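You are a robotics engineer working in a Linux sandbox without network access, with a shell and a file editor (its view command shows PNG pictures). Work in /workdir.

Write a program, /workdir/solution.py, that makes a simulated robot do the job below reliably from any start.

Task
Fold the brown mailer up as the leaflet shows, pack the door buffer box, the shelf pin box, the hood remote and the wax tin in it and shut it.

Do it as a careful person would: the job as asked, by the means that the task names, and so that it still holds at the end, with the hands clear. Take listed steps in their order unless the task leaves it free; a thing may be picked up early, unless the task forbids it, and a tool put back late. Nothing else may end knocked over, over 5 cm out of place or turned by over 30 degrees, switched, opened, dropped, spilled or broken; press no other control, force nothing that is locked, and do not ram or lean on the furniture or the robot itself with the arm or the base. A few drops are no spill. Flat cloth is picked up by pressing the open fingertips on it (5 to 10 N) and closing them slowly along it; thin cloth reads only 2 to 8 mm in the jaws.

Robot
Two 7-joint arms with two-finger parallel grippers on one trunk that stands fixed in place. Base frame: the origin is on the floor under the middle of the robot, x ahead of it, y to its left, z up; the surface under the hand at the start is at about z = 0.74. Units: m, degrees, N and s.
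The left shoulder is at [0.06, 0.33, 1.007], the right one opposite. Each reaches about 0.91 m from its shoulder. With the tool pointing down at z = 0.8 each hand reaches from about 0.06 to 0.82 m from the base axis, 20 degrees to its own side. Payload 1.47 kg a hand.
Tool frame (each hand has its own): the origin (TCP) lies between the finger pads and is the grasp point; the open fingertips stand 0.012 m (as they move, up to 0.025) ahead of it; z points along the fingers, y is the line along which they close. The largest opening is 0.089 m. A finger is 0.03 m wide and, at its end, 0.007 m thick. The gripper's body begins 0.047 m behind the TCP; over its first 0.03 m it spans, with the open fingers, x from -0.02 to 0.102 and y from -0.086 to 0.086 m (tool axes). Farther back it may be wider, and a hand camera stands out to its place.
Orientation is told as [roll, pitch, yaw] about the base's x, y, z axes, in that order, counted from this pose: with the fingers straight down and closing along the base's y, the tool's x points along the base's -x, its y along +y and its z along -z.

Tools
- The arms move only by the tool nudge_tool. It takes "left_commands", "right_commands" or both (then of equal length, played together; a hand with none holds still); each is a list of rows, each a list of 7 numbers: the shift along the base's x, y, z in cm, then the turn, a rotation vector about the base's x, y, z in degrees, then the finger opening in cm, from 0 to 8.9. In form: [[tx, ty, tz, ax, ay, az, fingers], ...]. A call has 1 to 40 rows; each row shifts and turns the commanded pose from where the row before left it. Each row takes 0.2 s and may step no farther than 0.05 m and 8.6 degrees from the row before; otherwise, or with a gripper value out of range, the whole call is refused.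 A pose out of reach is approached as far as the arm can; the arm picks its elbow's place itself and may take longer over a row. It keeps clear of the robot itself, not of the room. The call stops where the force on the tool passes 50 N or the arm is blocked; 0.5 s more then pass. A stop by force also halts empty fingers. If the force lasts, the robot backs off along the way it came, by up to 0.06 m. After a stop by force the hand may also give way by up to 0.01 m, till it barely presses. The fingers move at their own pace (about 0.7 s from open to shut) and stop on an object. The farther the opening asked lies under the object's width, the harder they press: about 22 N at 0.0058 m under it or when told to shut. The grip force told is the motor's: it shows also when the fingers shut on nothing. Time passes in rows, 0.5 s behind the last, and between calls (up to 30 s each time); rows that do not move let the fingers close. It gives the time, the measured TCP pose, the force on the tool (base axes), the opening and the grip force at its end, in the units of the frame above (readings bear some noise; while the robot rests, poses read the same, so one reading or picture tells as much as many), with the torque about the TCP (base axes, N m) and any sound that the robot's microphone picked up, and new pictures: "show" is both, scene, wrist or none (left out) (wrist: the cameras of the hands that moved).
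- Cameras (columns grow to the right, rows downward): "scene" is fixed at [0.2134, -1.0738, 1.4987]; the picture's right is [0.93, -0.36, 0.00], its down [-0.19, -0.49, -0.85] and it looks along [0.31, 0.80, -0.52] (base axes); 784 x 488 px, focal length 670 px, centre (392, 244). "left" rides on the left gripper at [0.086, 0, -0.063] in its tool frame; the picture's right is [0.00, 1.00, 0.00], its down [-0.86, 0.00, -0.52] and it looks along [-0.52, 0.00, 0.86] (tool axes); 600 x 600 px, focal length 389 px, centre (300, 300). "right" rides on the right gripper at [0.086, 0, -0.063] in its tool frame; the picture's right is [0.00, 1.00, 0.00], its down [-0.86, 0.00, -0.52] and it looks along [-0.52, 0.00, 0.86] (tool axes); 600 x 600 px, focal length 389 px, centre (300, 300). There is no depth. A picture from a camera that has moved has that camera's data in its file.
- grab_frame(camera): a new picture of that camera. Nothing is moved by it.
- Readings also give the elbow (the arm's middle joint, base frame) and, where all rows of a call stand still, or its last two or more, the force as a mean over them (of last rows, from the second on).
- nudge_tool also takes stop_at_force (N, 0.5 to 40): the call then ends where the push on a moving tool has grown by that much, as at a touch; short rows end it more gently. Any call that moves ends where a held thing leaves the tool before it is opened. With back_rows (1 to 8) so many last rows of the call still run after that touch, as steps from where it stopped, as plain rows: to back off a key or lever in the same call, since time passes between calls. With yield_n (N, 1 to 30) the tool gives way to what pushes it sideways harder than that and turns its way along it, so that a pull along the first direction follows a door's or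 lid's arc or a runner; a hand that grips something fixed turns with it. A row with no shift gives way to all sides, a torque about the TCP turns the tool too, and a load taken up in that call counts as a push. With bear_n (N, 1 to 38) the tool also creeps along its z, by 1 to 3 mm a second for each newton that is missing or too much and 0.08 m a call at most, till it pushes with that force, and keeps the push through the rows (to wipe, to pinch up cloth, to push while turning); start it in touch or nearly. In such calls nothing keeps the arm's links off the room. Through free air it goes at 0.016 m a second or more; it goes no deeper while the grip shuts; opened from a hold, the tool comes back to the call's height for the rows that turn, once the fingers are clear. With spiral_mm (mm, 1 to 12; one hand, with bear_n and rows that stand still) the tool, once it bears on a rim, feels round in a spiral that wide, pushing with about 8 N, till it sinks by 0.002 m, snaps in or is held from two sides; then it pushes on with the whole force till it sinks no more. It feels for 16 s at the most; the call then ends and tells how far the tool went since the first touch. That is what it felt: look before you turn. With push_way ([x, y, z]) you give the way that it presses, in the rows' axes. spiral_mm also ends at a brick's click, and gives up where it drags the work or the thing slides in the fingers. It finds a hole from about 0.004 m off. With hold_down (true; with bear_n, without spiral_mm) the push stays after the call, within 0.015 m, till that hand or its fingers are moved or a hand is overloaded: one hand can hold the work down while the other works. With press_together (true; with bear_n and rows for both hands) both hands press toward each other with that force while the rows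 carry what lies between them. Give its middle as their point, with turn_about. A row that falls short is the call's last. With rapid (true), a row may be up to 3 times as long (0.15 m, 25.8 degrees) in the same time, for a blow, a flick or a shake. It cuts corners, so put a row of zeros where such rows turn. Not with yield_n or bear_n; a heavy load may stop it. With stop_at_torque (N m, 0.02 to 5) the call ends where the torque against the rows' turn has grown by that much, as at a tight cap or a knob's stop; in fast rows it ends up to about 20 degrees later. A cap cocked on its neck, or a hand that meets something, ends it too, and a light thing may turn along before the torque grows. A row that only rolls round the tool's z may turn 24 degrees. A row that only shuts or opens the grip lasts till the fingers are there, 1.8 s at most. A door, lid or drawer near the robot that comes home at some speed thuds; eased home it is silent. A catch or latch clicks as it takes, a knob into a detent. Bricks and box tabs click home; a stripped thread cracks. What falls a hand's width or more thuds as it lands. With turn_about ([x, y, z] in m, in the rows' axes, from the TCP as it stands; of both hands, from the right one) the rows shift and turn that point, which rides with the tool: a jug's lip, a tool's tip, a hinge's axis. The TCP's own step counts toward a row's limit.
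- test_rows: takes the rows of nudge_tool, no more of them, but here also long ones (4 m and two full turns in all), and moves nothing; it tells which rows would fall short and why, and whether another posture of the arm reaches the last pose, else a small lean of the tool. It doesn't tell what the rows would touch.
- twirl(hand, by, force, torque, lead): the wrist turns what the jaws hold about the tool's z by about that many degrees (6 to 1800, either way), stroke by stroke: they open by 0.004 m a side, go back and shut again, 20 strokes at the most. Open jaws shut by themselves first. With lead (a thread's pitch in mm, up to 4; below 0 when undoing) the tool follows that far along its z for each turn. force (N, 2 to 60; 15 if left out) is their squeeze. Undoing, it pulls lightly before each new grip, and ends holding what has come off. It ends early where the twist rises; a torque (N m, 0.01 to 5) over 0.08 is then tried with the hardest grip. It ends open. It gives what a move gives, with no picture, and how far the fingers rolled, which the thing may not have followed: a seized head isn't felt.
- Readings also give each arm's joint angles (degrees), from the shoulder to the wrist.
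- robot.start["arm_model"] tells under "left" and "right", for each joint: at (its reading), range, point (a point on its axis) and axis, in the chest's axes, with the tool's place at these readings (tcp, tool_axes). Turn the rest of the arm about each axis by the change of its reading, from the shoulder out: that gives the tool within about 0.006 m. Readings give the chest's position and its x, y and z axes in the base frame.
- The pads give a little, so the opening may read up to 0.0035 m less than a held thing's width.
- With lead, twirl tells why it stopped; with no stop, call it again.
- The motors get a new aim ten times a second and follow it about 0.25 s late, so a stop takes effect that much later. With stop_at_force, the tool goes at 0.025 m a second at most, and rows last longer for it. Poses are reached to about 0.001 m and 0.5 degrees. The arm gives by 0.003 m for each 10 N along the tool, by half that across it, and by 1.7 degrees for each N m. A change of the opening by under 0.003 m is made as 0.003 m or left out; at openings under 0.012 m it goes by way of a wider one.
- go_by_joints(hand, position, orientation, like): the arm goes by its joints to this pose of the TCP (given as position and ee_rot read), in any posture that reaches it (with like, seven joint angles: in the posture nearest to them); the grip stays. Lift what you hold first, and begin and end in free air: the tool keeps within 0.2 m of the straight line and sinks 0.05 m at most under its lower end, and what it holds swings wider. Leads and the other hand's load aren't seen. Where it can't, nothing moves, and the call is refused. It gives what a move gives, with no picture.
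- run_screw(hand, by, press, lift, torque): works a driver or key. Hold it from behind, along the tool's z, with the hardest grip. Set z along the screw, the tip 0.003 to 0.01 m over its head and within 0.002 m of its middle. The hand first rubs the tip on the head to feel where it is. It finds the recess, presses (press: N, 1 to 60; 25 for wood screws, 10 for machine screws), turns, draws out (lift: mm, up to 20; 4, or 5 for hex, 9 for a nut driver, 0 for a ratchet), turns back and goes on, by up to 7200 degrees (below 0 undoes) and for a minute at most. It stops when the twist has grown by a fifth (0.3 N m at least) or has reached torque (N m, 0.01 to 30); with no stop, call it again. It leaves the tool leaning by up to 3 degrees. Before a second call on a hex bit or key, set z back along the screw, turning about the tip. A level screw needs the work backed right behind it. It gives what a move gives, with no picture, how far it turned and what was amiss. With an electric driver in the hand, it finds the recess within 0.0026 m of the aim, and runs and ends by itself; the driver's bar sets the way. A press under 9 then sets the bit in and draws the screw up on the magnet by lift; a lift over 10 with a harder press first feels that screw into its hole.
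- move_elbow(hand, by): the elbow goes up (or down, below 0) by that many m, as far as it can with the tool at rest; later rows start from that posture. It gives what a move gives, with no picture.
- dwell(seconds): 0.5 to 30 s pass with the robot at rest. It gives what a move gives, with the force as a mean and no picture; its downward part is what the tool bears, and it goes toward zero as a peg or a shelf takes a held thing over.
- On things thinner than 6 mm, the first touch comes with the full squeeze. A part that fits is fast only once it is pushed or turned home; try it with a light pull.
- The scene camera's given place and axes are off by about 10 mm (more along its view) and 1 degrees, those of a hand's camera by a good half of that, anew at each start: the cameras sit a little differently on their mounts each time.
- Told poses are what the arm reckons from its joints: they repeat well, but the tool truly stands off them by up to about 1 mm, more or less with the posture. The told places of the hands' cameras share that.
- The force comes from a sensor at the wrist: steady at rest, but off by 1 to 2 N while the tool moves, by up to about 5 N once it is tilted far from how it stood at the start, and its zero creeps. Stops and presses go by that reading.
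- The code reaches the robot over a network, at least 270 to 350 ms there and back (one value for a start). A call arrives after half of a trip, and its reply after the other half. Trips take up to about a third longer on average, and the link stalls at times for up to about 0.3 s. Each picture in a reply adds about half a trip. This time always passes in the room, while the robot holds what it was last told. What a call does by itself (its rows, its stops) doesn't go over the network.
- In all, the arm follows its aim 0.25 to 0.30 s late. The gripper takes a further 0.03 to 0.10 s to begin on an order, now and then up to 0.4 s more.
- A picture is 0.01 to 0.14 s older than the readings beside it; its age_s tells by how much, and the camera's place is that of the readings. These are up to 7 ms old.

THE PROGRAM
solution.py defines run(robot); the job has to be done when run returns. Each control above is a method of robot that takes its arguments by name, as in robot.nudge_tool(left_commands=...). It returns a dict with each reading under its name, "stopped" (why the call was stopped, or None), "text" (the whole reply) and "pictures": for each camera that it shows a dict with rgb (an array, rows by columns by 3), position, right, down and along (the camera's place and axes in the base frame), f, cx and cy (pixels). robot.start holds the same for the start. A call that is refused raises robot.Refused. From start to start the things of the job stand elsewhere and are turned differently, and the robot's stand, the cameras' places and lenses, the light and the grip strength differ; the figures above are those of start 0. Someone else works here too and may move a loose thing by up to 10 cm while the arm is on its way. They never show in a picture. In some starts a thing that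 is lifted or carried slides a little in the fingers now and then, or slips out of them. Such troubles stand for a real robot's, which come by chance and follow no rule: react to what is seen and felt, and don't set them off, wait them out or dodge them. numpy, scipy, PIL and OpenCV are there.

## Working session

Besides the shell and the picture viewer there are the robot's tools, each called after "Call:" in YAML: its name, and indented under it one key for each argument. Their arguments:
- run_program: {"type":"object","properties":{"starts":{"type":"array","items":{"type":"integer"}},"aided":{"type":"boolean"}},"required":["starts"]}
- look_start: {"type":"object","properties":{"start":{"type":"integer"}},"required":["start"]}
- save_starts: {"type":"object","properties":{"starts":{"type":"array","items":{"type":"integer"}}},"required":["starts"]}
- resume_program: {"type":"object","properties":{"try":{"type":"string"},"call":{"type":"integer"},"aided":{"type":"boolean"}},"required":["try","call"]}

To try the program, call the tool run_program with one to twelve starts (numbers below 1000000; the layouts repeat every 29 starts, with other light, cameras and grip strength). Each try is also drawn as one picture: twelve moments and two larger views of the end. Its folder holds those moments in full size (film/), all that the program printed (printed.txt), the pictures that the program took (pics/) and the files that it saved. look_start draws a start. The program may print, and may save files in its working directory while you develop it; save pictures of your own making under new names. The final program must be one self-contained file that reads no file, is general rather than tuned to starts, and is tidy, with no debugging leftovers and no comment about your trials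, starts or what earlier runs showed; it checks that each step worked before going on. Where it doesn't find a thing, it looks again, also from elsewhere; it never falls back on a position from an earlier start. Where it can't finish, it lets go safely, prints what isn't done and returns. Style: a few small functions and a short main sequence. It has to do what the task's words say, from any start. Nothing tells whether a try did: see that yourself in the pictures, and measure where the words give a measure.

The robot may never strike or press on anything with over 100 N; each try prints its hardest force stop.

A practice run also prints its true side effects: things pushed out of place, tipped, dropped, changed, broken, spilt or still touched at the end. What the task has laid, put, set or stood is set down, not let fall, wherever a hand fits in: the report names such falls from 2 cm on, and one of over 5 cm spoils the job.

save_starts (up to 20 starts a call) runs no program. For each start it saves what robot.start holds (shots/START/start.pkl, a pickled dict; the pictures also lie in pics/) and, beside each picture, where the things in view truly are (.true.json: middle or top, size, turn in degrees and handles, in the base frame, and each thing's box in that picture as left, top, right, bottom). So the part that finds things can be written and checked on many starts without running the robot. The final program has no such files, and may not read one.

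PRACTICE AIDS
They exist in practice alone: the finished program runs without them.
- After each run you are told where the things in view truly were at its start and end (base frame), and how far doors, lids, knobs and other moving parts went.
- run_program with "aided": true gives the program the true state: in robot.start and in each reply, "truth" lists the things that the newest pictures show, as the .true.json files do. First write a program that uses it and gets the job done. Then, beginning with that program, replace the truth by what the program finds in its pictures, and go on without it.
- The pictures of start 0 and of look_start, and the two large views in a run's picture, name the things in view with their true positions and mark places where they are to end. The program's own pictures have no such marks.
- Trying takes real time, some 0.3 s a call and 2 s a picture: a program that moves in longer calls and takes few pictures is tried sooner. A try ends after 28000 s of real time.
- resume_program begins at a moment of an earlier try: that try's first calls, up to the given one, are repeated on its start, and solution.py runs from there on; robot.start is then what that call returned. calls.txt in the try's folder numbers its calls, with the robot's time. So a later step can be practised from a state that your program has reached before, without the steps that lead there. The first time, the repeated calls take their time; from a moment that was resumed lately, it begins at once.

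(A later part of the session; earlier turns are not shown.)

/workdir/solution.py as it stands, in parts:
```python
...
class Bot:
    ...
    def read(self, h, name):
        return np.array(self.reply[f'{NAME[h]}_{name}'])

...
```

View /workdir/runs/094_start669/film.png

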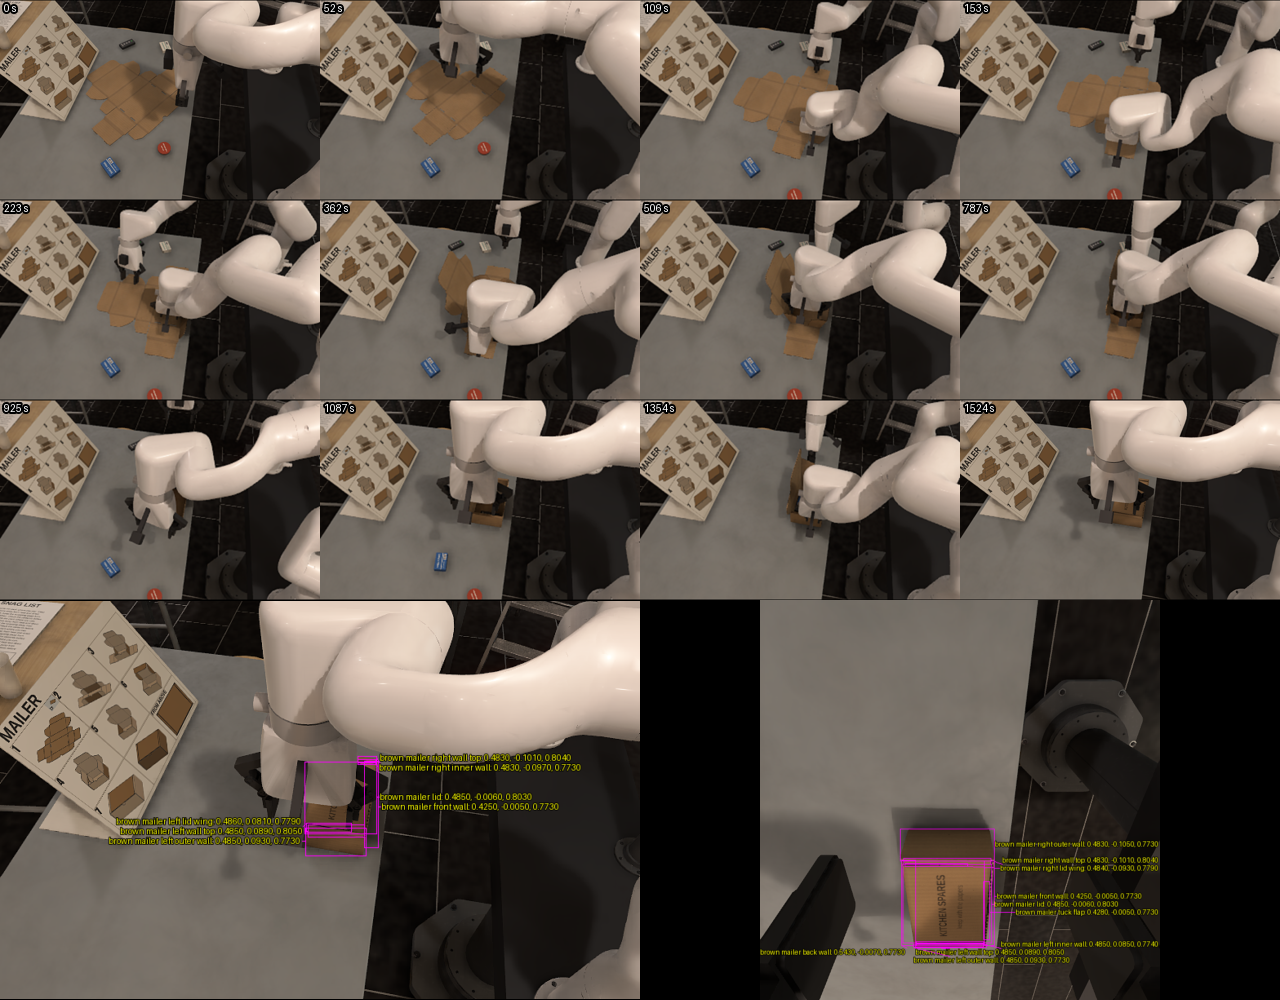

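```bash
cd /workdir; cat src/a_geo.py src/e_things.py
```

```text
"""Fold the roll-end mailer, pack the four things in it and shut it.

Lengths are in mm and angles in degrees. A hand or a side is +1 (left) or -1 (right).
The mailer's own axes are u (toward the lid), v (to its left) and z (up from the table),
with the origin under the middle of its floor.
"""
from collections import namedtuple
from functools import partial
from itertools import permutations

import cv2
import numpy as np
from scipy.spatial.transform import Rotation

LEFT, RIGHT = 1, -1
BOTH = (LEFT, RIGHT)
NAME = {LEFT: 'left', RIGHT: 'right'}
TABLE = 740.0
OPEN = 89
FAR = 680  # from a shoulder; beyond it an upright hand is at the end of its reach
UP = np.array([0.0, 0.0, 1.0])
TOOL_DOWN = np.diag([-1.0, 1.0, -1.0])
ramp = np.interp


class Failed(Exception):
    """A step did not work and cannot be made good."""


# ---------------------------------------------------------------- geometry

def sin(a):
    return np.sin(np.radians(a))


def cos(a):
    return np.cos(np.radians(a))


def wrap(a, low=-180):
    return (a - low) % 360 + low


def vec(*parts):
    return np.array(parts, float)


def level(azimuth):
    return vec(cos(azimuth), sin(azimuth), 0)


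def azimuth_of(d):
    return np.degrees(np.arctan2(d[1], d[0]))


def rot(axis, angle):
    axis = np.asarray(axis, float)
    return Rotation.from_rotvec(axis / np.linalg.norm(axis) * angle, degrees=True).as_matrix()


def turn_of(matrix):
    return Rotation.from_matrix(matrix).as_rotvec(degrees=True)


def span(a, b, step):
    return np.linspace(a, b, int(abs(b - a) / step) + 2)


def attitude(camera, lean=0, toward=0):
    """Fingers down, the hand's camera at an azimuth, its body leaning toward another."""
    return rot(level(toward + 90), lean) @ rot(UP, camera - 180) @ TOOL_DOWN


def leaning(camera, lean):
    """The same with the lean as a level vector."""
    return attitude(camera, np.linalg.norm(lean), azimuth_of(lean))


def lean_of(axes):
    """The lean of an attitude as a level vector."""
    return level(azimuth_of(-axes[:, 2])) * np.degrees(np.arccos(min(-axes[2, 2], 1)))


def roll_of(h, axes):
    """The camera's azimuth, mirrored for the left hand, in the range that the wrist can pass through."""
    upright = leaning(180, lean_of(axes)).T @ axes
    return wrap(-h * (180 - azimuth_of(upright[:, 0])), -145)


def tip_length(width):
    """How far the fingertips stand ahead of the TCP at this opening."""
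    return np.sqrt(55 ** 2 - (width / 2 - 9) ** 2) - 29.9


class Pose(namedtuple('Pose', 'at axes width')):
    """A hand's TCP and axes in the base frame, and its opening."""

    def shifted(self, by):
        return self._replace(at=self.at + by)

    def at_height(self, z):
        return self._replace(at=vec(*self.at[:2], TABLE + z))

    def opened(self, width):
        return self._replace(width=width)


class Frame:
    """A place and turn on the table."""

    def __init__(self, x, y, yaw):
        self.x, self.y, self.yaw = x, y, yaw
        self.origin, self.axes = vec(x, y, TABLE), rot(UP, yaw)

    def world(self, p):
        return self.origin + np.asarray(p, float) @ self.axes.T

    def local(self, p):
        return (p - self.origin) @ self.axes

    def pose(self, p, axes, width=0, finger=None):
        """The pose with the middle of the fingertips at p, or else the lowest corner
        of the pad that lies in the direction `finger`."""
        tip = vec(0, 0, tip_length(width))
        if finger is not None:
            tip[0] = -15 * np.clip(axes[2, 0] / 0.15, -1, 1)
            tip[1] = width / 2 * np.sign(axes[:, 1] @ finger)
        return Pose(self.world(p - axes @ tip), self.axes @ axes, width)


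BASE = Frame(0, 0, 0)


# ---------------------------------------------------------------- the things

def mailer_panels():
    """name: (parent, point on its crease, direction away from the crease, outline when flat)"""
    def both_sides(half):
        return half + [(u, -v) for u, v in half[::-1]]

    panels = {
        'floor': (None, (59, 0), (-1, 0), both_sides([(-59, 98.3), (59, 98.3)])),
        'front': ('floor', (-59, 0), (-1, 0),
                  both_sides([(-110, 2), (-113, 8), (-121, 11), (-121, 95), (-59, 95)])),
        'back': ('floor', (59, 0), (1, 0), both_sides([(59, 95), (122, 95)])),
        'lid': ('back', (122, 0), (1, 0), both_sides([(122, 87), (237, 87)])),
        'tuck': ('lid', (237, 0), (1, 0), both_sides([(237, 82.5), (275, 82.5), (288.5, 76.5), (294.3, 62)])),
    }
    ear = [(61, 95), (119.5, 95), (117.5, 125), (104.5, 149.5), (61, 149.5)]
    wing = [(125, 86.5), (132, 104), (144, 120), (159, 133), (178, 141), (212, 141), (230, 86.5)]
    for s in BOTH:
        for name, parent, outline in (
                ('front ear', 'front', [(-u, v) for u, v in ear]), ('back ear', 'back', ear),
                ('wing', 'lid', wing),
                ('outer', 'floor', [(-60, 98.3), (60, 98.3), (60, 161.4), (-60, 161.4)]),
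                ('top', ('outer', s), [(-57, 161.4), (57, 161.4), (57, 168.1), (-57, 168.1)]),
                ('inner', ('top', s), [(-56.5, 168.1), (56.5, 168.1), (53.5, 230), (-53.5, 230)])):
            panels[name, s] = (parent, (0, s * outline[0][1]), (0, s), [(u, s * v) for u, v in outline])
    return panels


PANELS = mailer_panels()
MIDDLE = vec(55, 0, 0)  # of the flat blank


class Slab:
    """An upright prism, with points along the rims of its two faces."""

    def __init__(self, outline, height):
        outline = np.array(outline, float)
        if cv2.contourArea(outline.astype('f4'), oriented=True) < 0:
            outline = outline[::-1]
        self.corners = np.array([[[*p, z] for p in outline] for z in (0, height)])
        points, outward = [], []
        for a, b in zip(outline, np.roll(outline, -1, 0)):
            count = max(int(np.linalg.norm(b - a) / 4), 1)
            for k in (np.arange(count) + 0.5) / count:
                points += [[*(a + (b - a) * k), z] for z in (0, height)]
                outward += 2 * [vec(b[1] - a[1], a[0] - b[0], 0) / np.linalg.norm(b - a)]
        self.points, self.outward = np.array(points), np.array(outward)
        self.faces = np.outer(np.sign(self.points[:, 2] - height / 2), UP)


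class Mailer:
    """The mailer's place and the angles of its creases."""
    slabs = {name: Slab(panel[3], 3) for name, panel in PANELS.items()}

    def __init__(self, frame, folds=()):
        self.frame, self.folds = frame, {**dict.fromkeys(PANELS, 0.0), **dict(folds)}

    def parts(self):
        """(slab, axes, origin) of each panel in the base frame."""
        placed = {None: (self.frame.axes, self.frame.origin)}
        for name, (parent, crease, away, _) in PANELS.items():
            axes, origin = placed[parent]
            crease, fold = vec(*crease, 1.5), rot((away[1], -away[0], 0), self.folds[name])
            placed[name] = axes @ fold, origin + axes @ (crease - fold @ crease)
        return [(self.slabs[name], *placed[name]) for name in PANELS]


# A thing's top is painted in patches: (x, y, length, width, corner radius, log of its colour over the table's).
Kind = namedtuple('Kind', 'height patches')
KINDS = {
    'door buffer box': Kind(17, [(0, 0, 66, 44, 0, (0.54, 0.5, 0.45)), (0, -5, 66, 2, 0, (-0.2, 0, -0.1)),
                                 (16.5, -14, 21, 9, 0, (0, 0, 0)), (-1, 8, 54, 5, 0, (0.3, 0.33, 0.28))]),
    'hood remote': Kind(16, [(0, 0, 78, 36, 4, (-0.7, -0.7, -0.7)), (-27, 0, 6, 20, 0, (-0.1, -0.1, -0.1)),
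                             *[(x, 0, 10.5, 10.5, 5.2, (0.2, 0.2, 0.2)) for x in (-15, -1.3, 12.5)],
                             (26.5, 0, 10.5, 10.5, 5.2, (-0.5, 0, -0.5))]),
    'shelf pin box': Kind(18, [(0, 0, 40, 62, 0, (-0.5, -0.2, 0.17)), (-5, 0, 2, 62, 0, (0.3, 0.3, 0.35)),
                               (-13, -16, 11, 22, 0, (0.25, 0.22, 0.22)), (7.5, 0, 6, 50, 0, (0.1, 0.15, 0.3))]),
    'wax tin': Kind(18, [(0, 0, 48, 48, 24, (0.2, -0.46, -0.6))]),
}


class Thing:
    """One of the things to pack. Its length lies along the frame's first axis; it is taken across its width."""

    def __init__(self, name, frame, floor=0):
        self.name, self.frame, self.floor = name, frame, floor
        self.length, self.width = KINDS[name].patches[0][2:4]
        self.round = self.length == self.width

    def parts(self):
        corners = [(1, 1), (-1, 1), (-1, -1), (1, -1)] * vec(self.length, self.width) / 2
        return [(Slab(corners, KINDS[self.name].height), self.frame.axes, self.frame.origin)]


# ---------------------------------------------------------------- handling the things

LANE = 280  # this far beside the mailer's middle a hand can turn without meeting the standing lid


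def reach_of(h, point):
    return np.linalg.norm((point - shoulder(h))[..., :2], axis=-1)


def side_of(scene, thing):
    return LEFT if thing.frame.y > scene.frame.world(MIDDLE)[1] else RIGHT


def grasp_of(h, thing, height=4):
    """The pose that takes the thing: across its width, or leaning back from it where it lies far off."""
    at = thing.frame.origin
    away, lean = azimuth_of(at - shoulder(h)), ramp(reach_of(h, at), [FAR, 700, 820, 860], [0, 10, 26, 34])
    if thing.round:
        camera, width = away if lean else h * 90, thing.width
    elif lean:
        quarters = round((away - thing.frame.yaw) / 90)
        camera, width = thing.frame.yaw + 90 * quarters, (thing.width, thing.length)[quarters % 2]
        lean /= np.sqrt(cos(camera - away))
    else:
        camera, width = -h * (-135 + (-h * thing.frame.yaw + 135) % 180), thing.width
    return BASE.pose(vec(*at[:2], thing.floor + height + 13 * sin(lean)), attitude(camera, lean, camera + 180), width)


def lane(scene, h, pose, height):
    """The pose moved out beside the mailer, where the hand passes the standing lid."""
    u, v, _ = scene.frame.local(pose.at)
    if scene.folds['back'] > 45:
        v = h * max(h * v, LANE)
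    return pose._replace(at=scene.frame.world((u, v, height)))


def crowded(scene, thing):
    """Whether the thing lies too near the box or its lid for the hand to take it."""
    u, v, _ = scene.frame.local(thing.frame.origin)
    return scene.folds['back'] > 45 and (np.hypot(u - 59, max(abs(v) - 141, 0)) < 108 or abs(u) < 90 and abs(v) < 185)


def hemmed_in(scene, h, thing):
    """Whether another thing lies where a finger has to come down."""
    _, axes, width = grasp_of(h, thing)
    fingers = thing.frame.origin + [axes @ (x, s * (width / 2 + 18), 0) for x in (-9, 9) for s in BOTH]
    return any((abs(other.frame.local(fingers)[:, :2]) < vec(other.length, other.width) / 2 + 8).all(1).any()
               for other in scene.things.values() if other is not thing)


def hover_over(bot, scene, h, name):
    """Go over the thing and look at it, till it is seen where it was expected. Tells whether it was."""
    for height in (140, 70, 70, 70):
        before = scene.things[name]
        if crowded(scene, before):
            break
        hover = grasp_of(h, before).opened(OPEN).shifted(height * UP)
        bot.travel({h: [lane(scene, h, hover, 170), hover] if height > 70 else [hover]})
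        thing = search_thing(name, [bot.view(h)], around(before.frame, 180, 3))
        if thing is None:
            break
        scene.things[name] = thing
        if height == 70 and np.linalg.norm(thing.frame.origin - before.frame.origin) < 15:
            return True
    return False


def leave(bot, scene, h):
    """Take the empty hand up from a thing on the table and back beside the mailer."""
    risen = bot.aim[h].at_height(170)
    bot.travel({h: [risen, lane(scene, h, risen, 170)]})


def slide(bot, h, thing, by, attitudes):
    """Slide the thing under a fingertip that bears lightly on its top, from one attitude to another."""
    middle = BASE.local(thing.frame.origin) + (thing.floor + KINDS[thing.name].height + 4) * UP
    top, end = BASE.pose(middle, attitudes[0]), BASE.pose(middle + by, attitudes[1])
    bot.move(h, top.at_height(bot.aim[h].at[2] - TABLE), top.shifted(70 * UP))
    if bot.move(h, top.shifted(8 * UP), stop_at_force=3):
        height = bot.touch(h, top)
        bot.move(h, *4 * [bot.aim[h]], end.shifted(height * UP), step=6, turn=3, bear_n=4, push_way=[0, 0, -1])
    bot.let_up([h], 110)


def pull_out(bot, scene, h, thing):
    """Draw a thing away from the box, the hand leaning clear of the wall and the wing."""
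    frame = scene.frame
    u, v, _ = frame.local(thing.frame.origin)
    park(bot, frame, {h: h * 90}, 190, 0)
    slide(bot, h, thing, frame.axes @ (0, h * (LANE - 15) - v, 0),
          2 * [frame.axes @ attitude(h * 90, 25, h * (105 if u < 59 else 70))])


def draw_apart(bot, scene, h, thing):
    """Slide a thing away from a neighbour that leaves the fingers no room."""
    spot = free_spot(scene, h, thing, work_zone(scene.frame, scene.goal))
    slide(bot, h, thing, spot - thing.frame.origin, 2 * [grasp_of(h, thing).axes])


def close_on(bot, h, grasp):
    """Come down round a thing and grip it. Tells whether the fingers hold something of its width."""
    wide = grasp.opened(min(grasp.width + 24, OPEN))
    bot.travel({h: [wide.shifted(28 * UP)]})
    if bot.move(h, wide, step=5, stop_at_force=8) and abs(bot.grip(h, grasp.width - 7) - grasp.width + 1) < 3.5:
        return True
    bot.grip(h, wide.width)
    return False


def pick(bot, scene, name, height=4):
    """Close a hand on the thing. Gives that hand and the thing as it lay."""
    for _ in range(6):
        h = side_of(scene, scene.things[name])
        if crowded(scene, scene.things[name]):
            pull_out(bot, scene, h, scene.things[name])
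        elif hover_over(bot, scene, h, name):
            thing = scene.things[name]
            if hemmed_in(scene, h, thing):
                draw_apart(bot, scene, h, thing)
            elif close_on(bot, h, grasp_of(h, thing, height)):
                return h, thing
        leave(bot, scene, h)
        scene.search(name)
    raise Failed(f'the {name} could not be taken')


def holds(bot, h):
    return bot.pose(h).width > bot.aim[h].width + 2


def lower(bot, h, pose):
    """Lower what the hand holds till it stands. Tells how high above the pose that was."""
    bot.move(h, pose.shifted(-5 * UP), step=4, stop_at_force=3)
    return bot.pose(h).at[2] - pose.at[2]


def room_for(thing, blocked):
    """For each cell of DESK, how far the thing would lie from the blocked cells if it were there."""
    stamp = around(BASE, 48, DESK.step).footprint(Thing(thing.name, Frame(0, 0, thing.frame.yaw)))
    return distance_from(cv2.dilate(np.uint8(blocked), stamp))


def free_spot(scene, h, thing, zone):
    """The nearest place on the hand's side where the thing is out of the way and easy to take."""
    others = sum(DESK.footprint(other) for other in scene.things.values() if other.name != thing.name)
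    room = np.min([room_for(thing, zone) - 11, room_for(thing, ~scene.table), room_for(thing, others) - 12,
                   FAR - 10 - reach_of(h, DESK.points), h * scene.goal.local(DESK.points)[..., 1]], 0)
    if room.max() <= 0:
        raise Failed(f'there is no room for the {thing.name}')
    way = np.linalg.norm(DESK.points - thing.frame.origin, axis=2)
    cost = np.where(room > 0, way - 30 * np.minimum(room, 19), np.inf)
    return DESK.points[np.unravel_index(cost.argmin(), cost.shape)]


def put_aside(bot, scene, h, thing, zone):
    """Carry the thing that the hand has closed on to a free spot."""
    name, spot = thing.name, free_spot(scene, h, thing, zone)
    goal = bot.aim[h].shifted(spot - thing.frame.origin)
    if bot.move(h, bot.aim[h].shifted(24 * UP), goal.shifted(24 * UP), goal.shifted(8 * UP), step=25) and holds(bot, h):
        lower(bot, h, goal)
    bot.grip(h, min(goal.width + 27, OPEN))
    bot.shift(h, 40 * UP)
    scene.things[name] = Thing(name, Frame(*(spot + bot.aim[h].at - goal.at)[:2], thing.frame.yaw))
    found = hover_over(bot, scene, h, name)
    leave(bot, scene, h)
    if not found:
        scene.search(name)


def in_the_way(scene, zone):
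    """The names of the things that lie in the zone or too far off."""
    return [name for name, thing in scene.things.items() if not thing.floor and (
        distance_from(zone)[DESK.footprint(thing) > 0].min() < 7
        or reach_of(side_of(scene, thing), thing.frame.origin) > FAR)]


def clear_away(bot, scene, goal):
    zone = work_zone(scene.frame, goal)
    until(lambda: not in_the_way(scene, zone),
          lambda: put_aside(bot, scene, *pick(bot, scene, in_the_way(scene, zone)[0]), zone), 'making room', 10)


# ---------------------------------------------------------------- bringing the blank to the table's edge

CREEP = 1.2  # fingertips that drag the card go this much farther than it does


def work_place(scene):
    """Where the blank is folded: square to the table, its front wall over the edge and its lid in reach."""
    edge = scene.edge
    u = np.clip(510 - edge.x, 52, 95)
    right_end = edge.local(DESK.points[scene.table])[:, 1].min()
    v = np.clip(edge.local(scene.frame.origin)[1], max(right_end + LANE + 65, -60), 50)
    return Frame(*edge.world((u, min(v, ramp(edge.x + u, [490, 510, 540], [50, 0, -100])), 0))[:2], edge.yaw)


def stroke(frame, goal, share=1.0):
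    """Where the blank is after this share of one stroke toward the goal."""
    yaw = frame.yaw + share * np.clip(wrap(goal.yaw - frame.yaw), -50, 50)
    middle = (1 - share) * frame.world(MIDDLE) + share * goal.world(MIDDLE)
    return Frame(*(middle - rot(UP, yaw) @ MIDDLE)[:2], yaw)


def work_zone(frame, goal):
    """The cells of DESK that the blank sweeps on its way, and those that the hands need round it."""
    u, v, _ = np.moveaxis(goal.local(DESK.points), 2, 0)
    zone = (abs(u) < 35) & (abs(v) < 320) | (abs(u - 255) < 60) & (abs(v + 130) < 40)
    zone |= np.hypot(u - 59, np.maximum(abs(v) - 141, 0)) < 85
    for _ in range(4):
        for share in np.linspace(0, 1, 20):
            zone |= DESK.footprint(Mailer(stroke(frame, goal, share))) > 0
        frame = stroke(frame, goal)
    return zone


def in_place(scene):
    u, v, _ = scene.goal.local(scene.frame.origin)
    return -8 < u < 6 and abs(v) < 10 and abs(wrap(scene.frame.yaw - scene.goal.yaw)) < 2.5


def drag_points(scene):
    """For each hand the middle of a small flap that stays on the table, in reach and well to its side."""
    frames = [stroke(scene.frame, scene.goal, share) for share in (0, CREEP / 2, CREEP)]
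    spots = [vec(u, s * v, 0) for u, v in ((-90, 120), (0, 130), (0, 198), (90, 120), (185, 112)) for s in BOTH]

    def margin(pair):
        left, right = (np.array([frame.world(spot) for frame in frames]) for spot in pair)
        return min(*(left - right)[:, 1] / 2 - 80, *scene.edge.local(np.r_[left, right])[:, 0],
                   *730 - reach_of(LEFT, left), *730 - reach_of(RIGHT, right))

    return dict(zip(BOTH, max(permutations(spots, 2), key=margin)))


def drag(bot, scene):
    """Slide the blank under two fingertips by one stroke."""
    clear_away(bot, scene, scene.goal)
    points = drag_points(scene)

    def pose(h, share, z=0):
        point = stroke(scene.frame, scene.goal, share).world(points[h])
        return BASE.pose(BASE.local(point) + (z + 7) * UP, attitude(h * 90, 15, h * 100))

    bot.travel({h: [pose(h, 0).at_height(bot.aim[h].at[2] - TABLE), pose(h, 0, 20)] for h in BOTH})
    heights = {h: bot.touch(h, pose(h, 0)) for h in BOTH}
    count = int(max(np.linalg.norm(pose(h, CREEP).at - pose(h, 0).at) for h in BOTH) / 7) + 2
    shares = [0, 0, 0, 0, *np.linspace(0, CREEP, min(count, 35))]
    bot.move_both({h: [pose(h, k, heights[h]) for k in shares] for h in BOTH}, bear_n=9)
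    bot.let_up(BOTH, 60)
    scene.mailer = Mailer(stroke(scene.frame, scene.goal))
    scene.check()
```

```bash
cd /workdir; cat src/b_see.py
```

```text
# ---------------------------------------------------------------- seeing

FINGERS_IN_VIEW = np.array([[(0, 430), (90, 372), (165, 372), (165, 475), (95, 600), (0, 600)],
                            [(600, 430), (510, 372), (435, 372), (435, 475), (505, 600), (600, 600)]])
BODY_IN_VIEW = 552  # from this row on


class Camera:
    """What has been learnt about a hand camera: the error of its told mounting and its colour cast."""

    def __init__(self):
        self.error = np.zeros(7)
        self.gain = None


class View:
    """A hand camera's picture, taken with open fingers."""

    def __init__(self, picture, camera):
        self.camera = camera
        self.place = np.array(picture['position']) * 1000
        self.axes = np.array([picture['right'], picture['down'], picture['along']], float)
        self.focal, self.centre = picture['f'], vec(picture['cx'], picture['cy']) - 0.5
        self.clear = np.ones(picture['rgb'].shape[:2], np.uint8)
        cv2.fillPoly(self.clear, FINGERS_IN_VIEW, 0)
        self.clear[BODY_IN_VIEW:] = 0
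        rgb = cv2.GaussianBlur(picture['rgb'].astype('f4'), (0, 0), 0.8)
        if camera.gain is None:
            camera.gain = self.grey_balance(rgb)
        rgb = rgb * camera.gain + 13
        self.brown = (rgb[..., 0] - rgb[..., 2]) / rgb.sum(2)
        self.card = np.float32(self.clear * np.where(self.brown > CARD_TINT, 1, -1))
        self.colours = np.log(rgb / np.median(rgb[self.clear > 0]))
        self.trust = np.minimum(cv2.distanceTransform(np.pad(self.clear, 1), cv2.DIST_L2, 3)[1:-1, 1:-1], 30) ** 2

    def grey_balance(self, rgb):
        """Channel gains that make the table grey."""
        grid = np.mgrid[480:800:8, -450:450:8].reshape(2, -1).T
        at = self.project(BASE.world(np.c_[grid, 0 * grid[:, 0]]))
        colours = sample(rgb, at[sample(self.clear, at) > 0]) + 1
        colours = colours[colours.sum(1) > 0.5 * np.median(colours.sum(1))]
        warmth = (colours[:, 0] - colours[:, 2]) / colours.sum(1)
        grey = np.median(colours[warmth < np.percentile(warmth, 10) + 0.06], 0)
        return (grey.mean() / grey).astype('f4')

    def project(self, points, error=None):
        error = self.camera.error if error is None else error
        p = (points - self.place) @ self.axes.T - error[:3]
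        p = p @ Rotation.from_rotvec(error[3:6], degrees=True).as_matrix()
        return self.centre + self.focal * (1 + error[6] / 100) * p[..., :2] / np.maximum(p[..., 2:], 10)

    def shape_of(self, thing):
        """The mask of the thing as it would look from here."""
        mask = np.zeros_like(self.clear)
        for slab, axes, origin in thing.parts():
            faces = np.rint(self.project(slab.corners @ axes.T + origin) * 16).astype('i4')
            sides = np.stack([faces[0], faces[1], np.roll(faces[1], 1, 0), np.roll(faces[0], 1, 0)], 1)
            for polygon in (*faces, *sides):
                cv2.fillPoly(mask, [polygon], 1, shift=4)
        return mask

    def from_above(self, image, chart, z):
        """The image redrawn on the chart, for what lies at this height."""
        return sample(image, self.project(chart.points + UP * z))

    def weight(self, chart, z):
        """How well each cell of the chart is seen."""
        return self.from_above(self.trust, chart, z) * (300 / np.linalg.norm(chart.points - self.place, axis=2)) ** 4


def sample(image, at):
    """The image's values at these (column, row) places; 0 outside of it."""
    shape = at.shape[:-1]
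    grid = at.reshape(-1, shape[-1] if len(shape) > 1 else 1, 2).astype('f4')
    return cv2.remap(image, grid, None, cv2.INTER_LINEAR).reshape(shape + image.shape[2:])


class Chart:
    """A raster on the table with x along its columns and y along its rows."""

    def __init__(self, low, high, step):
        self.low, self.step = vec(*low), step
        y, x = np.mgrid[low[1]:high[1]:step, low[0]:high[0]:step]
        self.points = BASE.world(np.dstack([x, y, 0 * x]))

    def cells(self, points):
        return (np.asarray(points)[..., :2] - self.low) / self.step

    def footprint(self, thing):
        mask = np.zeros(self.points.shape[:2], np.uint8)
        for slab, axes, origin in thing.parts():
            cv2.fillPoly(mask, [np.rint(self.cells(slab.corners[0] @ axes.T + origin)).astype('i4')], 1)
        return mask


def around(frame, radius, step):
    return Chart((frame.x - radius, frame.y - radius), (frame.x + radius + 1, frame.y + radius + 1), step)


DESK = Chart((200, -760), (1040, 760), 3)
CARD_TINT = 0.115
SHADED_TABLE = vec(-0.2, -0.2, -0.2)
SHADED_CARD = vec(-0.4, -0.65, -0.95)
HUES = np.float32([(0.3, 0.3, 0.3), (1, 0, -1), (-0.7, 1.4, -0.7)]).T


def rim_points(thing):
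    """The points on the thing's rims, and the normals of the two surfaces that meet at each."""
    return [np.vstack(each) for each in zip(*[
        (slab.points @ axes.T + origin, slab.outward @ axes.T, slab.faces @ axes.T)
        for slab, axes, origin in thing.parts()])]


def find_rim(view, thing, reach):
    """Where the picture shows the thing's outline, within `reach` pixels of where it is expected:
    the rim points' numbers, their normals, the places found along those, and the share found."""
    points, outward, faces = rim_points(thing)
    at, sight = view.project(points), view.place - points
    along = view.project(points + np.cross(faces, outward)) - at
    normal = along[:, ::-1] * (1, -1) / (np.linalg.norm(along, axis=1)[:, None] + 1e-9)
    mask = view.shape_of(thing)
    covered = lambda d: sample(mask, at + d * normal) > 0
    normal[covered(2.5)] *= -1
    keep = np.sum(outward * sight, 1) * np.sum(faces * sight, 1) < 0
    keep &= ~covered(2) & ~covered(4) & ~covered(0.6 * reach) & covered(-3)
    for d in (-reach - 3, 0, reach + 3):
        keep &= sample(view.clear, at + d * normal) > 0
    index = np.flatnonzero(keep)
    if not len(index):
        return index, normal[index], np.zeros(0), 0
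    offsets = np.arange(-reach - 2.5, reach + 2.6, 0.5)
    line = sample(view.brown, at[index, None] + offsets[:, None] * normal[index, None])
    step = (line[:, :-10] + line[:, 2:-8] + line[:, 4:-6] - line[:, 6:-4] - line[:, 8:-2] - line[:, 10:]) / 3
    a, b, c = step[:, :-2], step[:, 1:-1], step[:, 2:]
    peaks = b * (b >= a) * (b >= c) * (b > 0.045) * np.exp(-0.5 * (offsets[6:-6] / reach) ** 2)
    places = offsets[6:-6] + 0.25 * (a - c) / np.minimum(a - 2 * b + c, -1e-9)
    found, good = places[np.arange(len(index)), peaks.argmax(1)], peaks.max(1) > 0
    index = index[good]
    return index, normal[index], np.sum(at[index] * normal[index], 1) + found[good], len(good)


def fit(views, make, start, spread, reaches=(20, 12, 7, 4, 3), calibrate=False):
    """Adjust the numbers from which `make` builds a thing till its outline matches the pictures,
    and with `calibrate` the cameras' errors too. Gives the numbers and the share of the outline seen."""
    cameras = list(dict.fromkeys(view.camera for view in views)) if calibrate else []
    count = len(start)
    x = np.concatenate([start] + [camera.error for camera in cameras])
    prior = np.concatenate([start] + [np.zeros(7)] * len(cameras))
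    spread = np.concatenate([spread] + [(5, 5, 5, 0.6, 0.6, 0.6, 1)] * len(cameras))

    def misses(x, rims):
        errors = {camera: x[count + 7 * i:][:7] for i, camera in enumerate(cameras)}
        points = rim_points(make(x[:count]))[0]
        return np.concatenate([np.sum(view.project(points[index], errors.get(view.camera)) * normal, 1) - found
                               for view, (index, normal, found, _) in zip(views, rims)])

    for reach in reaches:
        rims = [find_rim(view, make(x[:count]), reach) for view in views]
        miss = misses(x, rims)
        slope = np.array([(misses(x + 0.01 * d, rims) - miss) / 0.01 for d in np.eye(len(x))]).T
        change = np.zeros(len(x))
        for scale in (reach / 2, reach / 3, reach / 4, reach / 4):
            weighted = slope.T / (1 + ((miss + slope @ change) / scale) ** 2) ** 2 / 9
            change = -np.linalg.solve(weighted @ slope + np.diag(spread ** -2.0),
                                      weighted @ miss + (x - prior) / spread ** 2)
        x = x + change
        for i, camera in enumerate(cameras):
            camera.error = x[count + 7 * i:][:7]
    return x[:count], np.sum(abs(misses(x, rims)) < 2) / max(sum(rim[3] for rim in rims), 1)


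def search_mailer(views, folds):
    """The mailer's rough place anywhere on the table, from the card that lies flat."""
    votes = sum(view.from_above(view.card, DESK, 3) for view in views).clip(-1, 1)
    stamp = around(BASE, 321, DESK.step)
    votes = np.pad(votes, len(stamp.points) // 2)
    best = -np.inf, None
    for yaw in range(-180, 180, 4):
        inside = stamp.footprint(Mailer(Frame(0, 0, yaw), folds)).astype('f4')
        score = cv2.matchTemplate(votes, 2 * inside - cv2.dilate(inside, np.ones((15, 15))), cv2.TM_CCORR)
        if score.max() > best[0]:
            best = score.max(), Frame(*DESK.points[np.unravel_index(score.argmax(), score.shape)][:2], yaw)
    return Mailer(best[1], folds)


def overlap(views, mailer):
    """How many more of the pixels that the mailer would cover are card than are not."""
    return sum(np.sum(view.card[view.shape_of(mailer) > 0]) for view in views)


def slide_mailer(views, mailer):
    """The mailer shifted and turned, step by step, for as long as it covers more card."""
    score = overlap(views, mailer)
    for size in (32, 16, 8, 4):
        better = True
        while better:
            better = False
            for x, y, yaw in np.vstack([np.eye(3), -np.eye(3)]) * (size, size, size / 3):
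                moved = Mailer(Frame(mailer.frame.x + x, mailer.frame.y + y, mailer.frame.yaw + yaw), mailer.folds)
                if (gained := overlap(views, moved)) > score + 50:
                    mailer, score, better = moved, gained, True
    return mailer


def choose_folds(views, mailer, choices):
    """The mailer with that choice of crease angles which covers most card; in doubt the first."""
    mailers = [Mailer(mailer.frame, {**mailer.folds, **choice}) for choice in choices]
    scores = [overlap(views, each) + 250 * (each is mailers[0]) for each in mailers]
    return mailers[np.argmax(scores)]


def fit_mailer(views, mailer, loose=(), **options):
    """The mailer moved, and its loose creases turned, to match the pictures; and how well it does."""
    def make(x):
        return Mailer(Frame(*x[:3]), {**mailer.folds, **dict(zip(loose, x[3:]))})

    f = mailer.frame
    x, seen = fit(views, make, [f.x, f.y, f.yaw] + [mailer.folds[name] for name in loose],
                  [30, 30, 10] + [10] * len(loose), **options)
    return make(x), seen


def bare_table(views):
    """The cells of DESK that show the grey table top."""
    votes = 0
    for view in views:
        seen = view.from_above(view.clear, DESK, 0) > 0
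        colours = view.from_above(view.colours, DESK, 0)
        grey, light = seen & (np.ptp(colours, axis=2) < 0.15), colours.mean(2)
        votes = votes + 2 * (grey & (light > np.percentile(light[grey], 85) - 0.95)) - 1 * seen
    bare = cv2.morphologyEx(np.uint8(votes > 0), cv2.MORPH_OPEN, np.ones((3, 3)))
    _, labels, sizes, _ = cv2.connectedComponentsWithStats(bare)
    return (labels > 0) & (sizes[labels, cv2.CC_STAT_AREA] > 1000)


def near_edge(bare):
    """A frame on the table's near edge, straight ahead of the robot and facing inward."""
    rows = np.flatnonzero(bare.any(1))
    x, y = DESK.points[rows, bare[rows].argmax(1), :2].T
    lines = [(x[i] - slope * y[i], slope) for i in range(0, len(x), 4) for slope in np.arange(-0.3, 0.3, 0.005)]
    start, slope = max(lines, key=lambda line: np.sum(abs(x - line[0] - line[1] * y) < 5))
    on = abs(x - start - slope * y) < 7
    slope, start = np.polyfit(y[on], x[on], 1)
    return Frame(start - DESK.step / 2, 0, -azimuth_of((1, slope)))


def mosaic(views, chart, z):
    """The log colours of what lies at this height, mostly from the nearest views."""
    total, weights = 0, 1e-9
    for view in views:
        weight = view.weight(chart, z)[..., None]
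        total, weights = total + weight * view.from_above(view.colours, chart, z), weights + weight
    return np.float32(total / weights)


def painted(name, yaw, step, ground, slant):
    """The thing seen from above on a ground of that colour, its sides reaching as far as `slant`;
    and how far each cell lies outside of it."""
    def distance(patch, shift=0):
        x, y, length, width, radius, _ = patch
        out = abs(Frame(0, 0, yaw).local(points - shift)[..., :2] - (x, y)) - (length / 2, width / 2) + radius
        return np.linalg.norm(np.maximum(out, 0), axis=2) + np.minimum(out.max(2), 0) - radius

    points, patches = around(BASE, 60, step).points, KINDS[name].patches
    outside = np.min([distance(patches[0], k * slant) for k in np.linspace(0, 1, 5)], 0)
    picture = np.zeros(points.shape) + ground
    sides = (outside + 0.5, vec(*patches[0][5]) - 0.45)
    for cells, colour in [sides] + [(distance(each), each[5]) for each in patches]:
        picture += np.clip(0.5 - cells / max(step, 2), 0, 1)[..., None] * (colour - picture)
    return np.float32(picture @ HUES), outside


def edges_of(image):
    """The image's gradients, all of much the same strength, so that shadows count for little."""
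    slopes = np.dstack(np.gradient(cv2.GaussianBlur(image, (0, 0), 1), axis=(0, 1)))
    return slopes / (np.linalg.norm(slopes, axis=2, keepdims=True) + 0.03)


def correlation(image, picture, mask):
    """For each cell of the image, how well what lies round it correlates with the masked picture."""
    mask = np.float32(mask / mask.sum())
    picture = picture - np.tensordot(mask, picture)
    shared = sum(cv2.filter2D(image[..., c], -1, mask * picture[..., c]) for c in range(image.shape[2]))
    varied = cv2.filter2D(np.sum(image ** 2, 2), -1, mask) - np.sum(cv2.filter2D(image, -1, mask) ** 2, 2)
    return shared / np.sqrt((abs(varied) + 0.005) * np.tensordot(mask, picture ** 2).sum())


def matches(name, views, chart, yaws, floor, slant=0 * UP):
    """Yield the frames where the painted thing is most like the pictures, and how much."""
    image, scores = mosaic(views, chart, floor + KINDS[name].height) @ HUES, []
    edges = edges_of(image)
    for yaw in yaws:
        picture, outside = painted(name, yaw, chart.step, SHADED_CARD if floor else SHADED_TABLE, slant)
        score = correlation(image, picture, outside < 6)
        if slant.any():
            score = 0.4 * score + 0.6 * correlation(edges, edges_of(picture), outside < 3)
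        scores.append(score)
    scores, turns = np.max(scores, 0), np.argmax(scores, 0)
    for _ in range(4):
        cell = np.unravel_index(scores.argmax(), scores.shape)
        yield Frame(*chart.points[cell][:2], yaws[turns[cell]]), scores[cell]
        scores[np.linalg.norm(chart.points - chart.points[cell], axis=2) < 40] = -1


def search_thing(name, views, chart, floor=0, least=0.55):
    """The thing, searched for coarsely on the chart and then finely, or None if it is not seen."""
    height, no_turn, found = KINDS[name].height, name == 'wax tin', []
    for rough, _ in matches(name, views, chart, [0] if no_turn else np.arange(0, 360, 12), floor):
        yaws = [0] if no_turn else rough.yaw + np.add.outer((0, 180), np.arange(-12, 13, 2)).ravel()
        for view in sorted(views, key=lambda view: -view.weight(around(rough, 36, 12), floor + height).min())[:2]:
            sight = view.place - rough.origin
            found.append(next(matches(name, [view], around(rough, 64, 1), yaws, floor,
                                      sight * (1, 1, 0) * height / sight[2])))
        if max(score for _, score in found) > 0.62:
            break
    frame, score = max(found, key=lambda each: each[1])
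    return Thing(name, frame, floor) if score > least else None
```

```bash
cd /workdir; cat src/*.py > solution.py; python3 -c "import ast;ast.parse(open('solution.py').read())"; python3 -m pyflakes solution.py 2>&1 | head; awk 'length>120' solution.py | wc -l; grep -n "truth\|open(\|print(" solution.py; md5sum solution.py; cp solution.py dev/final_v1.py
```

```text
python3.13: No module named pyflakes
0
316:    def footprint(self, thing):
406:        inside = stamp.footprint(Mailer(Frame(0, 0, yaw), folds)).astype('f4')
773:        covered = sum(DESK.footprint(each) for each in (self.mailer, *self.things.values()))
980:    stamp = around(BASE, 48, DESK.step).footprint(Thing(thing.name, Frame(0, 0, thing.frame.yaw)))
986:    others = sum(DESK.footprint(other) for other in scene.things.values() if other.name != thing.name)
1014:        distance_from(zone)[DESK.footprint(thing) > 0].min() < 7
1052:            zone |= DESK.footprint(Mailer(stroke(frame, goal, share))) > 0
1697:        print('The mailer is folded, packed and shut.')
1699:        print(f'Stopped: {trouble}. Not done:', ', '.join(step[0] for step in steps))
881f33e49bf0e6db35365e8ace8605a4  solution.py
```

Call:
run_program:
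  starts: [700,701,702,703,704,705,706,707,708,709,710,711]

```text
start 700: the program ran to its end; ended at 1372 s after 542 calls; force stops 0; side effects: none; picture: runs/095_start700/film.png
truly, at the start (base frame, m): brown mailer middle [0.612, 0.052, 0.741], turned 57.0 degrees; door buffer box middle [0.513, -0.327, 0.748], turned -156.0 degrees; brown mailer inside top [0.609, 0.054, 0.743], turned 57.0 degrees; shelf pin box middle [0.518, 0.341, 0.749], turned -41.0 degrees; hood remote middle [0.676, -0.352, 0.748], turned 89.0 degrees; wax tin middle [0.8, 0.292, 0.749], turned 24.0 degrees; brown mailer left inner wall middle [0.505, -0.115, 0.741], turned to 0.0 degrees (shut 90.0, open 0.0); brown mailer lid middle [0.461, 0.149, 0.741], turned to -0.0 degrees (shut 90.0, open 0.0); brown mailer left wall top middle [0.523, -0.087, 0.741], turned to 0.0 degrees (shut 90.0, open 0.0); brown mailer tuck flap middle [0.39, 0.195, 0.741], turned to -0.0 degrees (shut 90.0, open 0.0); brown mailer right lid wing middle [0.52, 0.242, 0.741], turned to 0.0 degrees (shut 90.0, open 0.0); brown mailer left outer wall middle [0.542, -0.057, 0.741], turned to -0.0 degrees (shut 90.0, open 0.0); brown mailer left back ear middle [0.472, -0.002, 0.741], turned to 0.0 degrees (shut 90.0, open 0.0); brown mailer back wall middle [0.536, 0.101, 0.741], turned to -0.0 degrees (shut 90.0, open 0.0); brown mailer right back ear middle [0.603, 0.202, 0.741], turned to 0.0 degrees (shut 90.0, open 0.0); brown mailer left lid wing middle [0.401, 0.057, 0.741], turned to 0.0 degrees (shut 90.0, open 0.0)
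truly, at the end (base frame, m): brown mailer right wall top middle [0.485, -0.051, 0.804], turned to 93.1 degrees (shut 90.0, open 0.0); brown mailer right outer wall middle [0.485, -0.054, 0.773], turned to 89.6 degrees (shut 90.0, open 0.0); brown mailer right lid wing middle [0.486, -0.043, 0.78], turned to 89.0 degrees (shut 90.0, open 0.0); brown mailer right inner wall middle [0.485, -0.047, 0.773], turned to 86.2 degrees (shut 90.0, open 0.0); brown mailer lid middle [0.483, 0.044, 0.803], turned to 90.8 degrees (shut 90.0, open 0.0); brown mailer left wall top middle [0.48, 0.139, 0.804], turned to 91.8 degrees (shut 90.0, open 0.0); brown mailer tuck flap middle [0.426, 0.043, 0.774], turned to 88.8 degrees (shut 90.0, open 0.0); brown mailer front wall middle [0.423, 0.043, 0.773], turned to 89.5 degrees (shut 90.0, open 0.0); brown mailer back wall middle [0.541, 0.046, 0.773], turned to 90.6 degrees (shut 90.0, open 0.0); brown mailer left lid wing middle [0.481, 0.132, 0.78], turned to 89.0 degrees (shut 90.0, open 0.0); brown mailer left outer wall middle [0.479, 0.143, 0.773], turned to 89.6 degrees (shut 90.0, open 0.0); brown mailer left inner wall middle [0.48, 0.136, 0.773], turned to 87.5 degrees (shut 90.0, open 0.0)
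truly, parts that move: brown mailer left inner wall turns from 90 (shut) to 0 (open) degrees: 0 at the start, 0 to 108.2 on the way, 87.5 at the end; brown mailer lid turns from 90 (shut) to 0 (open) degrees: -0 at the start, -2.4 to 90.8 on the way, 90.8 at the end; brown mailer left wall top turns from 90 (shut) to 0 (open) degrees: 0 at the start, -0.1 to 98.2 on the way, 91.8 at the end; brown mailer tuck flap turns from 90 (shut) to 0 (open) degrees: -0 at the start, -0.6 to 111.6 on the way, 88.8 at the end; brown mailer right lid wing turns from 90 (shut) to 0 (open) degrees: 0 at the start, -1.1 to 166.2 on the way, 89 at the end; brown mailer left outer wall turns from 90 (shut) to 0 (open) degrees: -0 at the start, -0.1 to 90.4 on the way, 89.6 at the end; brown mailer left back ear turns from 90 (shut) to 0 (open) degrees: 0 at the start, -2.4 to 132.7 on the way, 89.5 at the end; brown mailer back wall turns from 90 (shut) to 0 (open) degrees: -0 at the start, -0 to 90.6 on the way, 90.6 at the end
The mailer is folded, packed and shut.

start 701: the program ran to its end; ended at 1265 s after 542 calls; force stops 2, the hardest at 57 N; side effects: none; picture: runs/095_start701/film.png
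truly, at the start (base frame, m): brown mailer middle [0.545, -0.095, 0.741], turned -70.0 degrees; door buffer box middle [0.531, -0.394, 0.748], turned 154.0 degrees; brown mailer inside top [0.549, -0.093, 0.743], turned -70.0 degrees; shelf pin box middle [0.601, 0.21, 0.749], turned -32.0 degrees; hood remote middle [0.683, -0.39, 0.748], turned -73.0 degrees; wax tin middle [0.602, 0.342, 0.749], turned -28.0 degrees; brown mailer left inner wall middle [0.477, 0.092, 0.741], turned to 0.0 degrees (shut 90.0, open 0.0); brown mailer left wall top middle [0.489, 0.06, 0.741], turned to 0.0 degrees (shut 90.0, open 0.0); brown mailer left outer wall middle [0.501, 0.027, 0.741], turned to -0.0 degrees (shut 90.0, open 0.0); brown mailer right front ear middle [0.503, -0.239, 0.741], turned to -0.0 degrees (shut 90.0, open 0.0); brown mailer left front ear middle [0.42, -0.012, 0.741], turned to -0.0 degrees (shut 90.0, open 0.0); brown mailer front wall middle [0.461, -0.126, 0.741], turned to 0.0 degrees (shut 90.0, open 0.0); brown mailer left back ear middle [0.587, 0.05, 0.741], turned to 0.0 degrees (shut 90.0, open 0.0); brown mailer right outer wall middle [0.59, -0.217, 0.741], turned to -0.0 degrees (shut 90.0, open 0.0); brown mailer right wall top middle [0.602, -0.25, 0.741], turned to 0.0 degrees (shut 90.0, open 0.0); brown mailer right inner wall middle [0.614, -0.282, 0.741], turned to 0.0 degrees (shut 90.0, open 0.0)
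truly, at the end (base frame, m): brown mailer middle [0.49, -0.045, 0.741], turned -89.0 degrees; door buffer box middle [0.572, -0.416, 0.748], turned 154.0 degrees; brown mailer inside top [0.494, -0.045, 0.743], turned -89.0 degrees; shelf pin box middle [0.601, 0.21, 0.749], turned -32.0 degrees; hood remote middle [0.683, -0.39, 0.748], turned -73.0 degrees; wax tin middle [0.602, 0.342, 0.749], turned -28.0 degrees; brown mailer left lid wing middle [0.596, 0.068, 0.852], turned to 0.0 degrees (shut 90.0, open 0.0); brown mailer right lid wing middle [0.601, -0.153, 0.852], turned to 1.1 degrees (shut 90.0, open 0.0); brown mailer right inner wall middle [0.492, -0.151, 0.812], turned to 68.2 degrees (shut 90.0, open 0.0); brown mailer right wall top middle [0.493, -0.18, 0.796], turned to 34.0 degrees (shut 90.0, open 0.0); brown mailer tuck flap middle [0.633, -0.042, 0.929], turned to -0.0 degrees (shut 90.0, open 0.0); brown mailer right back ear middle [0.54, -0.144, 0.78], turned to 77.2 degrees (shut 90.0, open 0.0); brown mailer left back ear middle [0.536, 0.057, 0.78], turned to 77.0 degrees (shut 90.0, open 0.0); brown mailer right outer wall middle [0.493, -0.161, 0.767], turned to 54.5 degrees (shut 90.0, open 0.0); brown mailer right front ear middle [0.447, -0.145, 0.779], turned to 79.4 degrees (shut 90.0, open 0.0); brown mailer left inner wall middle [0.486, 0.154, 0.742], turned to 0.1 degrees (shut 90.0, open 0.0)
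truly, parts that move: brown mailer left inner wall turns from 90 (shut) to 0 (open) degrees: 0 at the start, 0 to 0.1 on the way, 0.1 at the end; brown mailer left wall top turns from 90 (shut) to 0 (open) degrees: 0 at the start, -0.1 to 0 on the way, -0 at the end; brown mailer left outer wall turns from 90 (shut) to 0 (open) degrees: -0 at the start, -0 to 0.8 on the way, 0.3 at the end; brown mailer right front ear turns from 90 (shut) to 0 (open) degrees: -0 at the start, -1.4 to 135.9 on the way, 79.4 at the end; brown mailer left front ear turns from 90 (shut) to 0 (open) degrees: -0 at the start, -1.4 to 133.7 on the way, 78.4 at the end; brown mailer front wall turns from 90 (shut) to 0 (open) degrees: 0 at the start, 0 to 134.9 on the way, 69.4 at the end; brown mailer left back ear turns from 90 (shut) to 0 (open) degrees: 0 at the start, -2.4 to 132.2 on the way, 77 at the end; brown mailer right outer wall turns from 90 (shut) to 0 (open) degrees: -0 at the start, -0.1 to 100.1 on the way, 54.5 at the end
Stopped: rolling the right wall in did not work. Not done: rolling the right wall in, rolling the left wall in, standing the lid upright, packing the hood remote, packing the door buffer box, packing the shelf pin box, packing the wax tin, folding the right wing, folding the left wing, creasing the tuck flap, shutting the lid

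start 702: the program ran to its end; ended at 1185 s after 474 calls; force stops 0; side effects: none; picture: runs/095_start702/film.png
truly, at the start (base frame, m): brown mailer middle [0.532, -0.042, 0.741], turned -75.0 degrees; door buffer box middle [0.696, -0.26, 0.748], turned -138.0 degrees; brown mailer inside top [0.536, -0.041, 0.743], turned -75.0 degrees; shelf pin box middle [0.773, 0.245, 0.749], turned 151.0 degrees; hood remote middle [0.556, -0.35, 0.748], turned -87.0 degrees; wax tin middle [0.585, 0.206, 0.749], turned 22.0 degrees; brown mailer right inner wall middle [0.583, -0.235, 0.741], turned to 0.0 degrees (shut 90.0, open 0.0); brown mailer right wall top middle [0.574, -0.202, 0.741], turned to 0.0 degrees (shut 90.0, open 0.0); brown mailer right outer wall middle [0.565, -0.168, 0.741], turned to -0.0 degrees (shut 90.0, open 0.0); brown mailer left inner wall middle [0.481, 0.15, 0.741], turned to 0.0 degrees (shut 90.0, open 0.0); brown mailer left wall top middle [0.49, 0.117, 0.741], turned to 0.0 degrees (shut 90.0, open 0.0); brown mailer left outer wall middle [0.498, 0.083, 0.741], turned to -0.0 degrees (shut 90.0, open 0.0); brown mailer right front ear middle [0.477, -0.183, 0.741], turned to -0.0 degrees (shut 90.0, open 0.0); brown mailer left front ear middle [0.415, 0.052, 0.741], turned to -0.0 degrees (shut 90.0, open 0.0); brown mailer right back ear middle [0.649, -0.137, 0.741], turned to 0.0 degrees (shut 90.0, open 0.0); brown mailer left back ear middle [0.587, 0.098, 0.741], turned to 0.0 degrees (shut 90.0, open 0.0)
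truly, at the end (base frame, m): brown mailer right wall top middle [0.498, -0.139, 0.804], turned to 93.0 degrees (shut 90.0, open 0.0); brown mailer right outer wall middle [0.498, -0.143, 0.773], turned to 89.6 degrees (shut 90.0, open 0.0); brown mailer right lid wing middle [0.498, -0.132, 0.779], turned to 89.0 degrees (shut 90.0, open 0.0); brown mailer right inner wall middle [0.498, -0.136, 0.773], turned to 86.4 degrees (shut 90.0, open 0.0); brown mailer lid middle [0.497, -0.044, 0.802], turned to 91.1 degrees (shut 90.0, open 0.0); brown mailer left wall top middle [0.496, 0.051, 0.804], turned to 93.2 degrees (shut 90.0, open 0.0); brown mailer front wall middle [0.438, -0.045, 0.773], turned to 89.2 degrees (shut 90.0, open 0.0); brown mailer tuck flap middle [0.441, -0.045, 0.772], turned to 88.5 degrees (shut 90.0, open 0.0); brown mailer back wall middle [0.555, -0.044, 0.773], turned to 91.2 degrees (shut 90.0, open 0.0); brown mailer left outer wall middle [0.496, 0.054, 0.773], turned to 89.6 degrees (shut 90.0, open 0.0); brown mailer left lid wing middle [0.497, 0.043, 0.779], turned to 89.0 degrees (shut 90.0, open 0.0); brown mailer left inner wall middle [0.496, 0.047, 0.773], turned to 86.1 degrees (shut 90.0, open 0.0)
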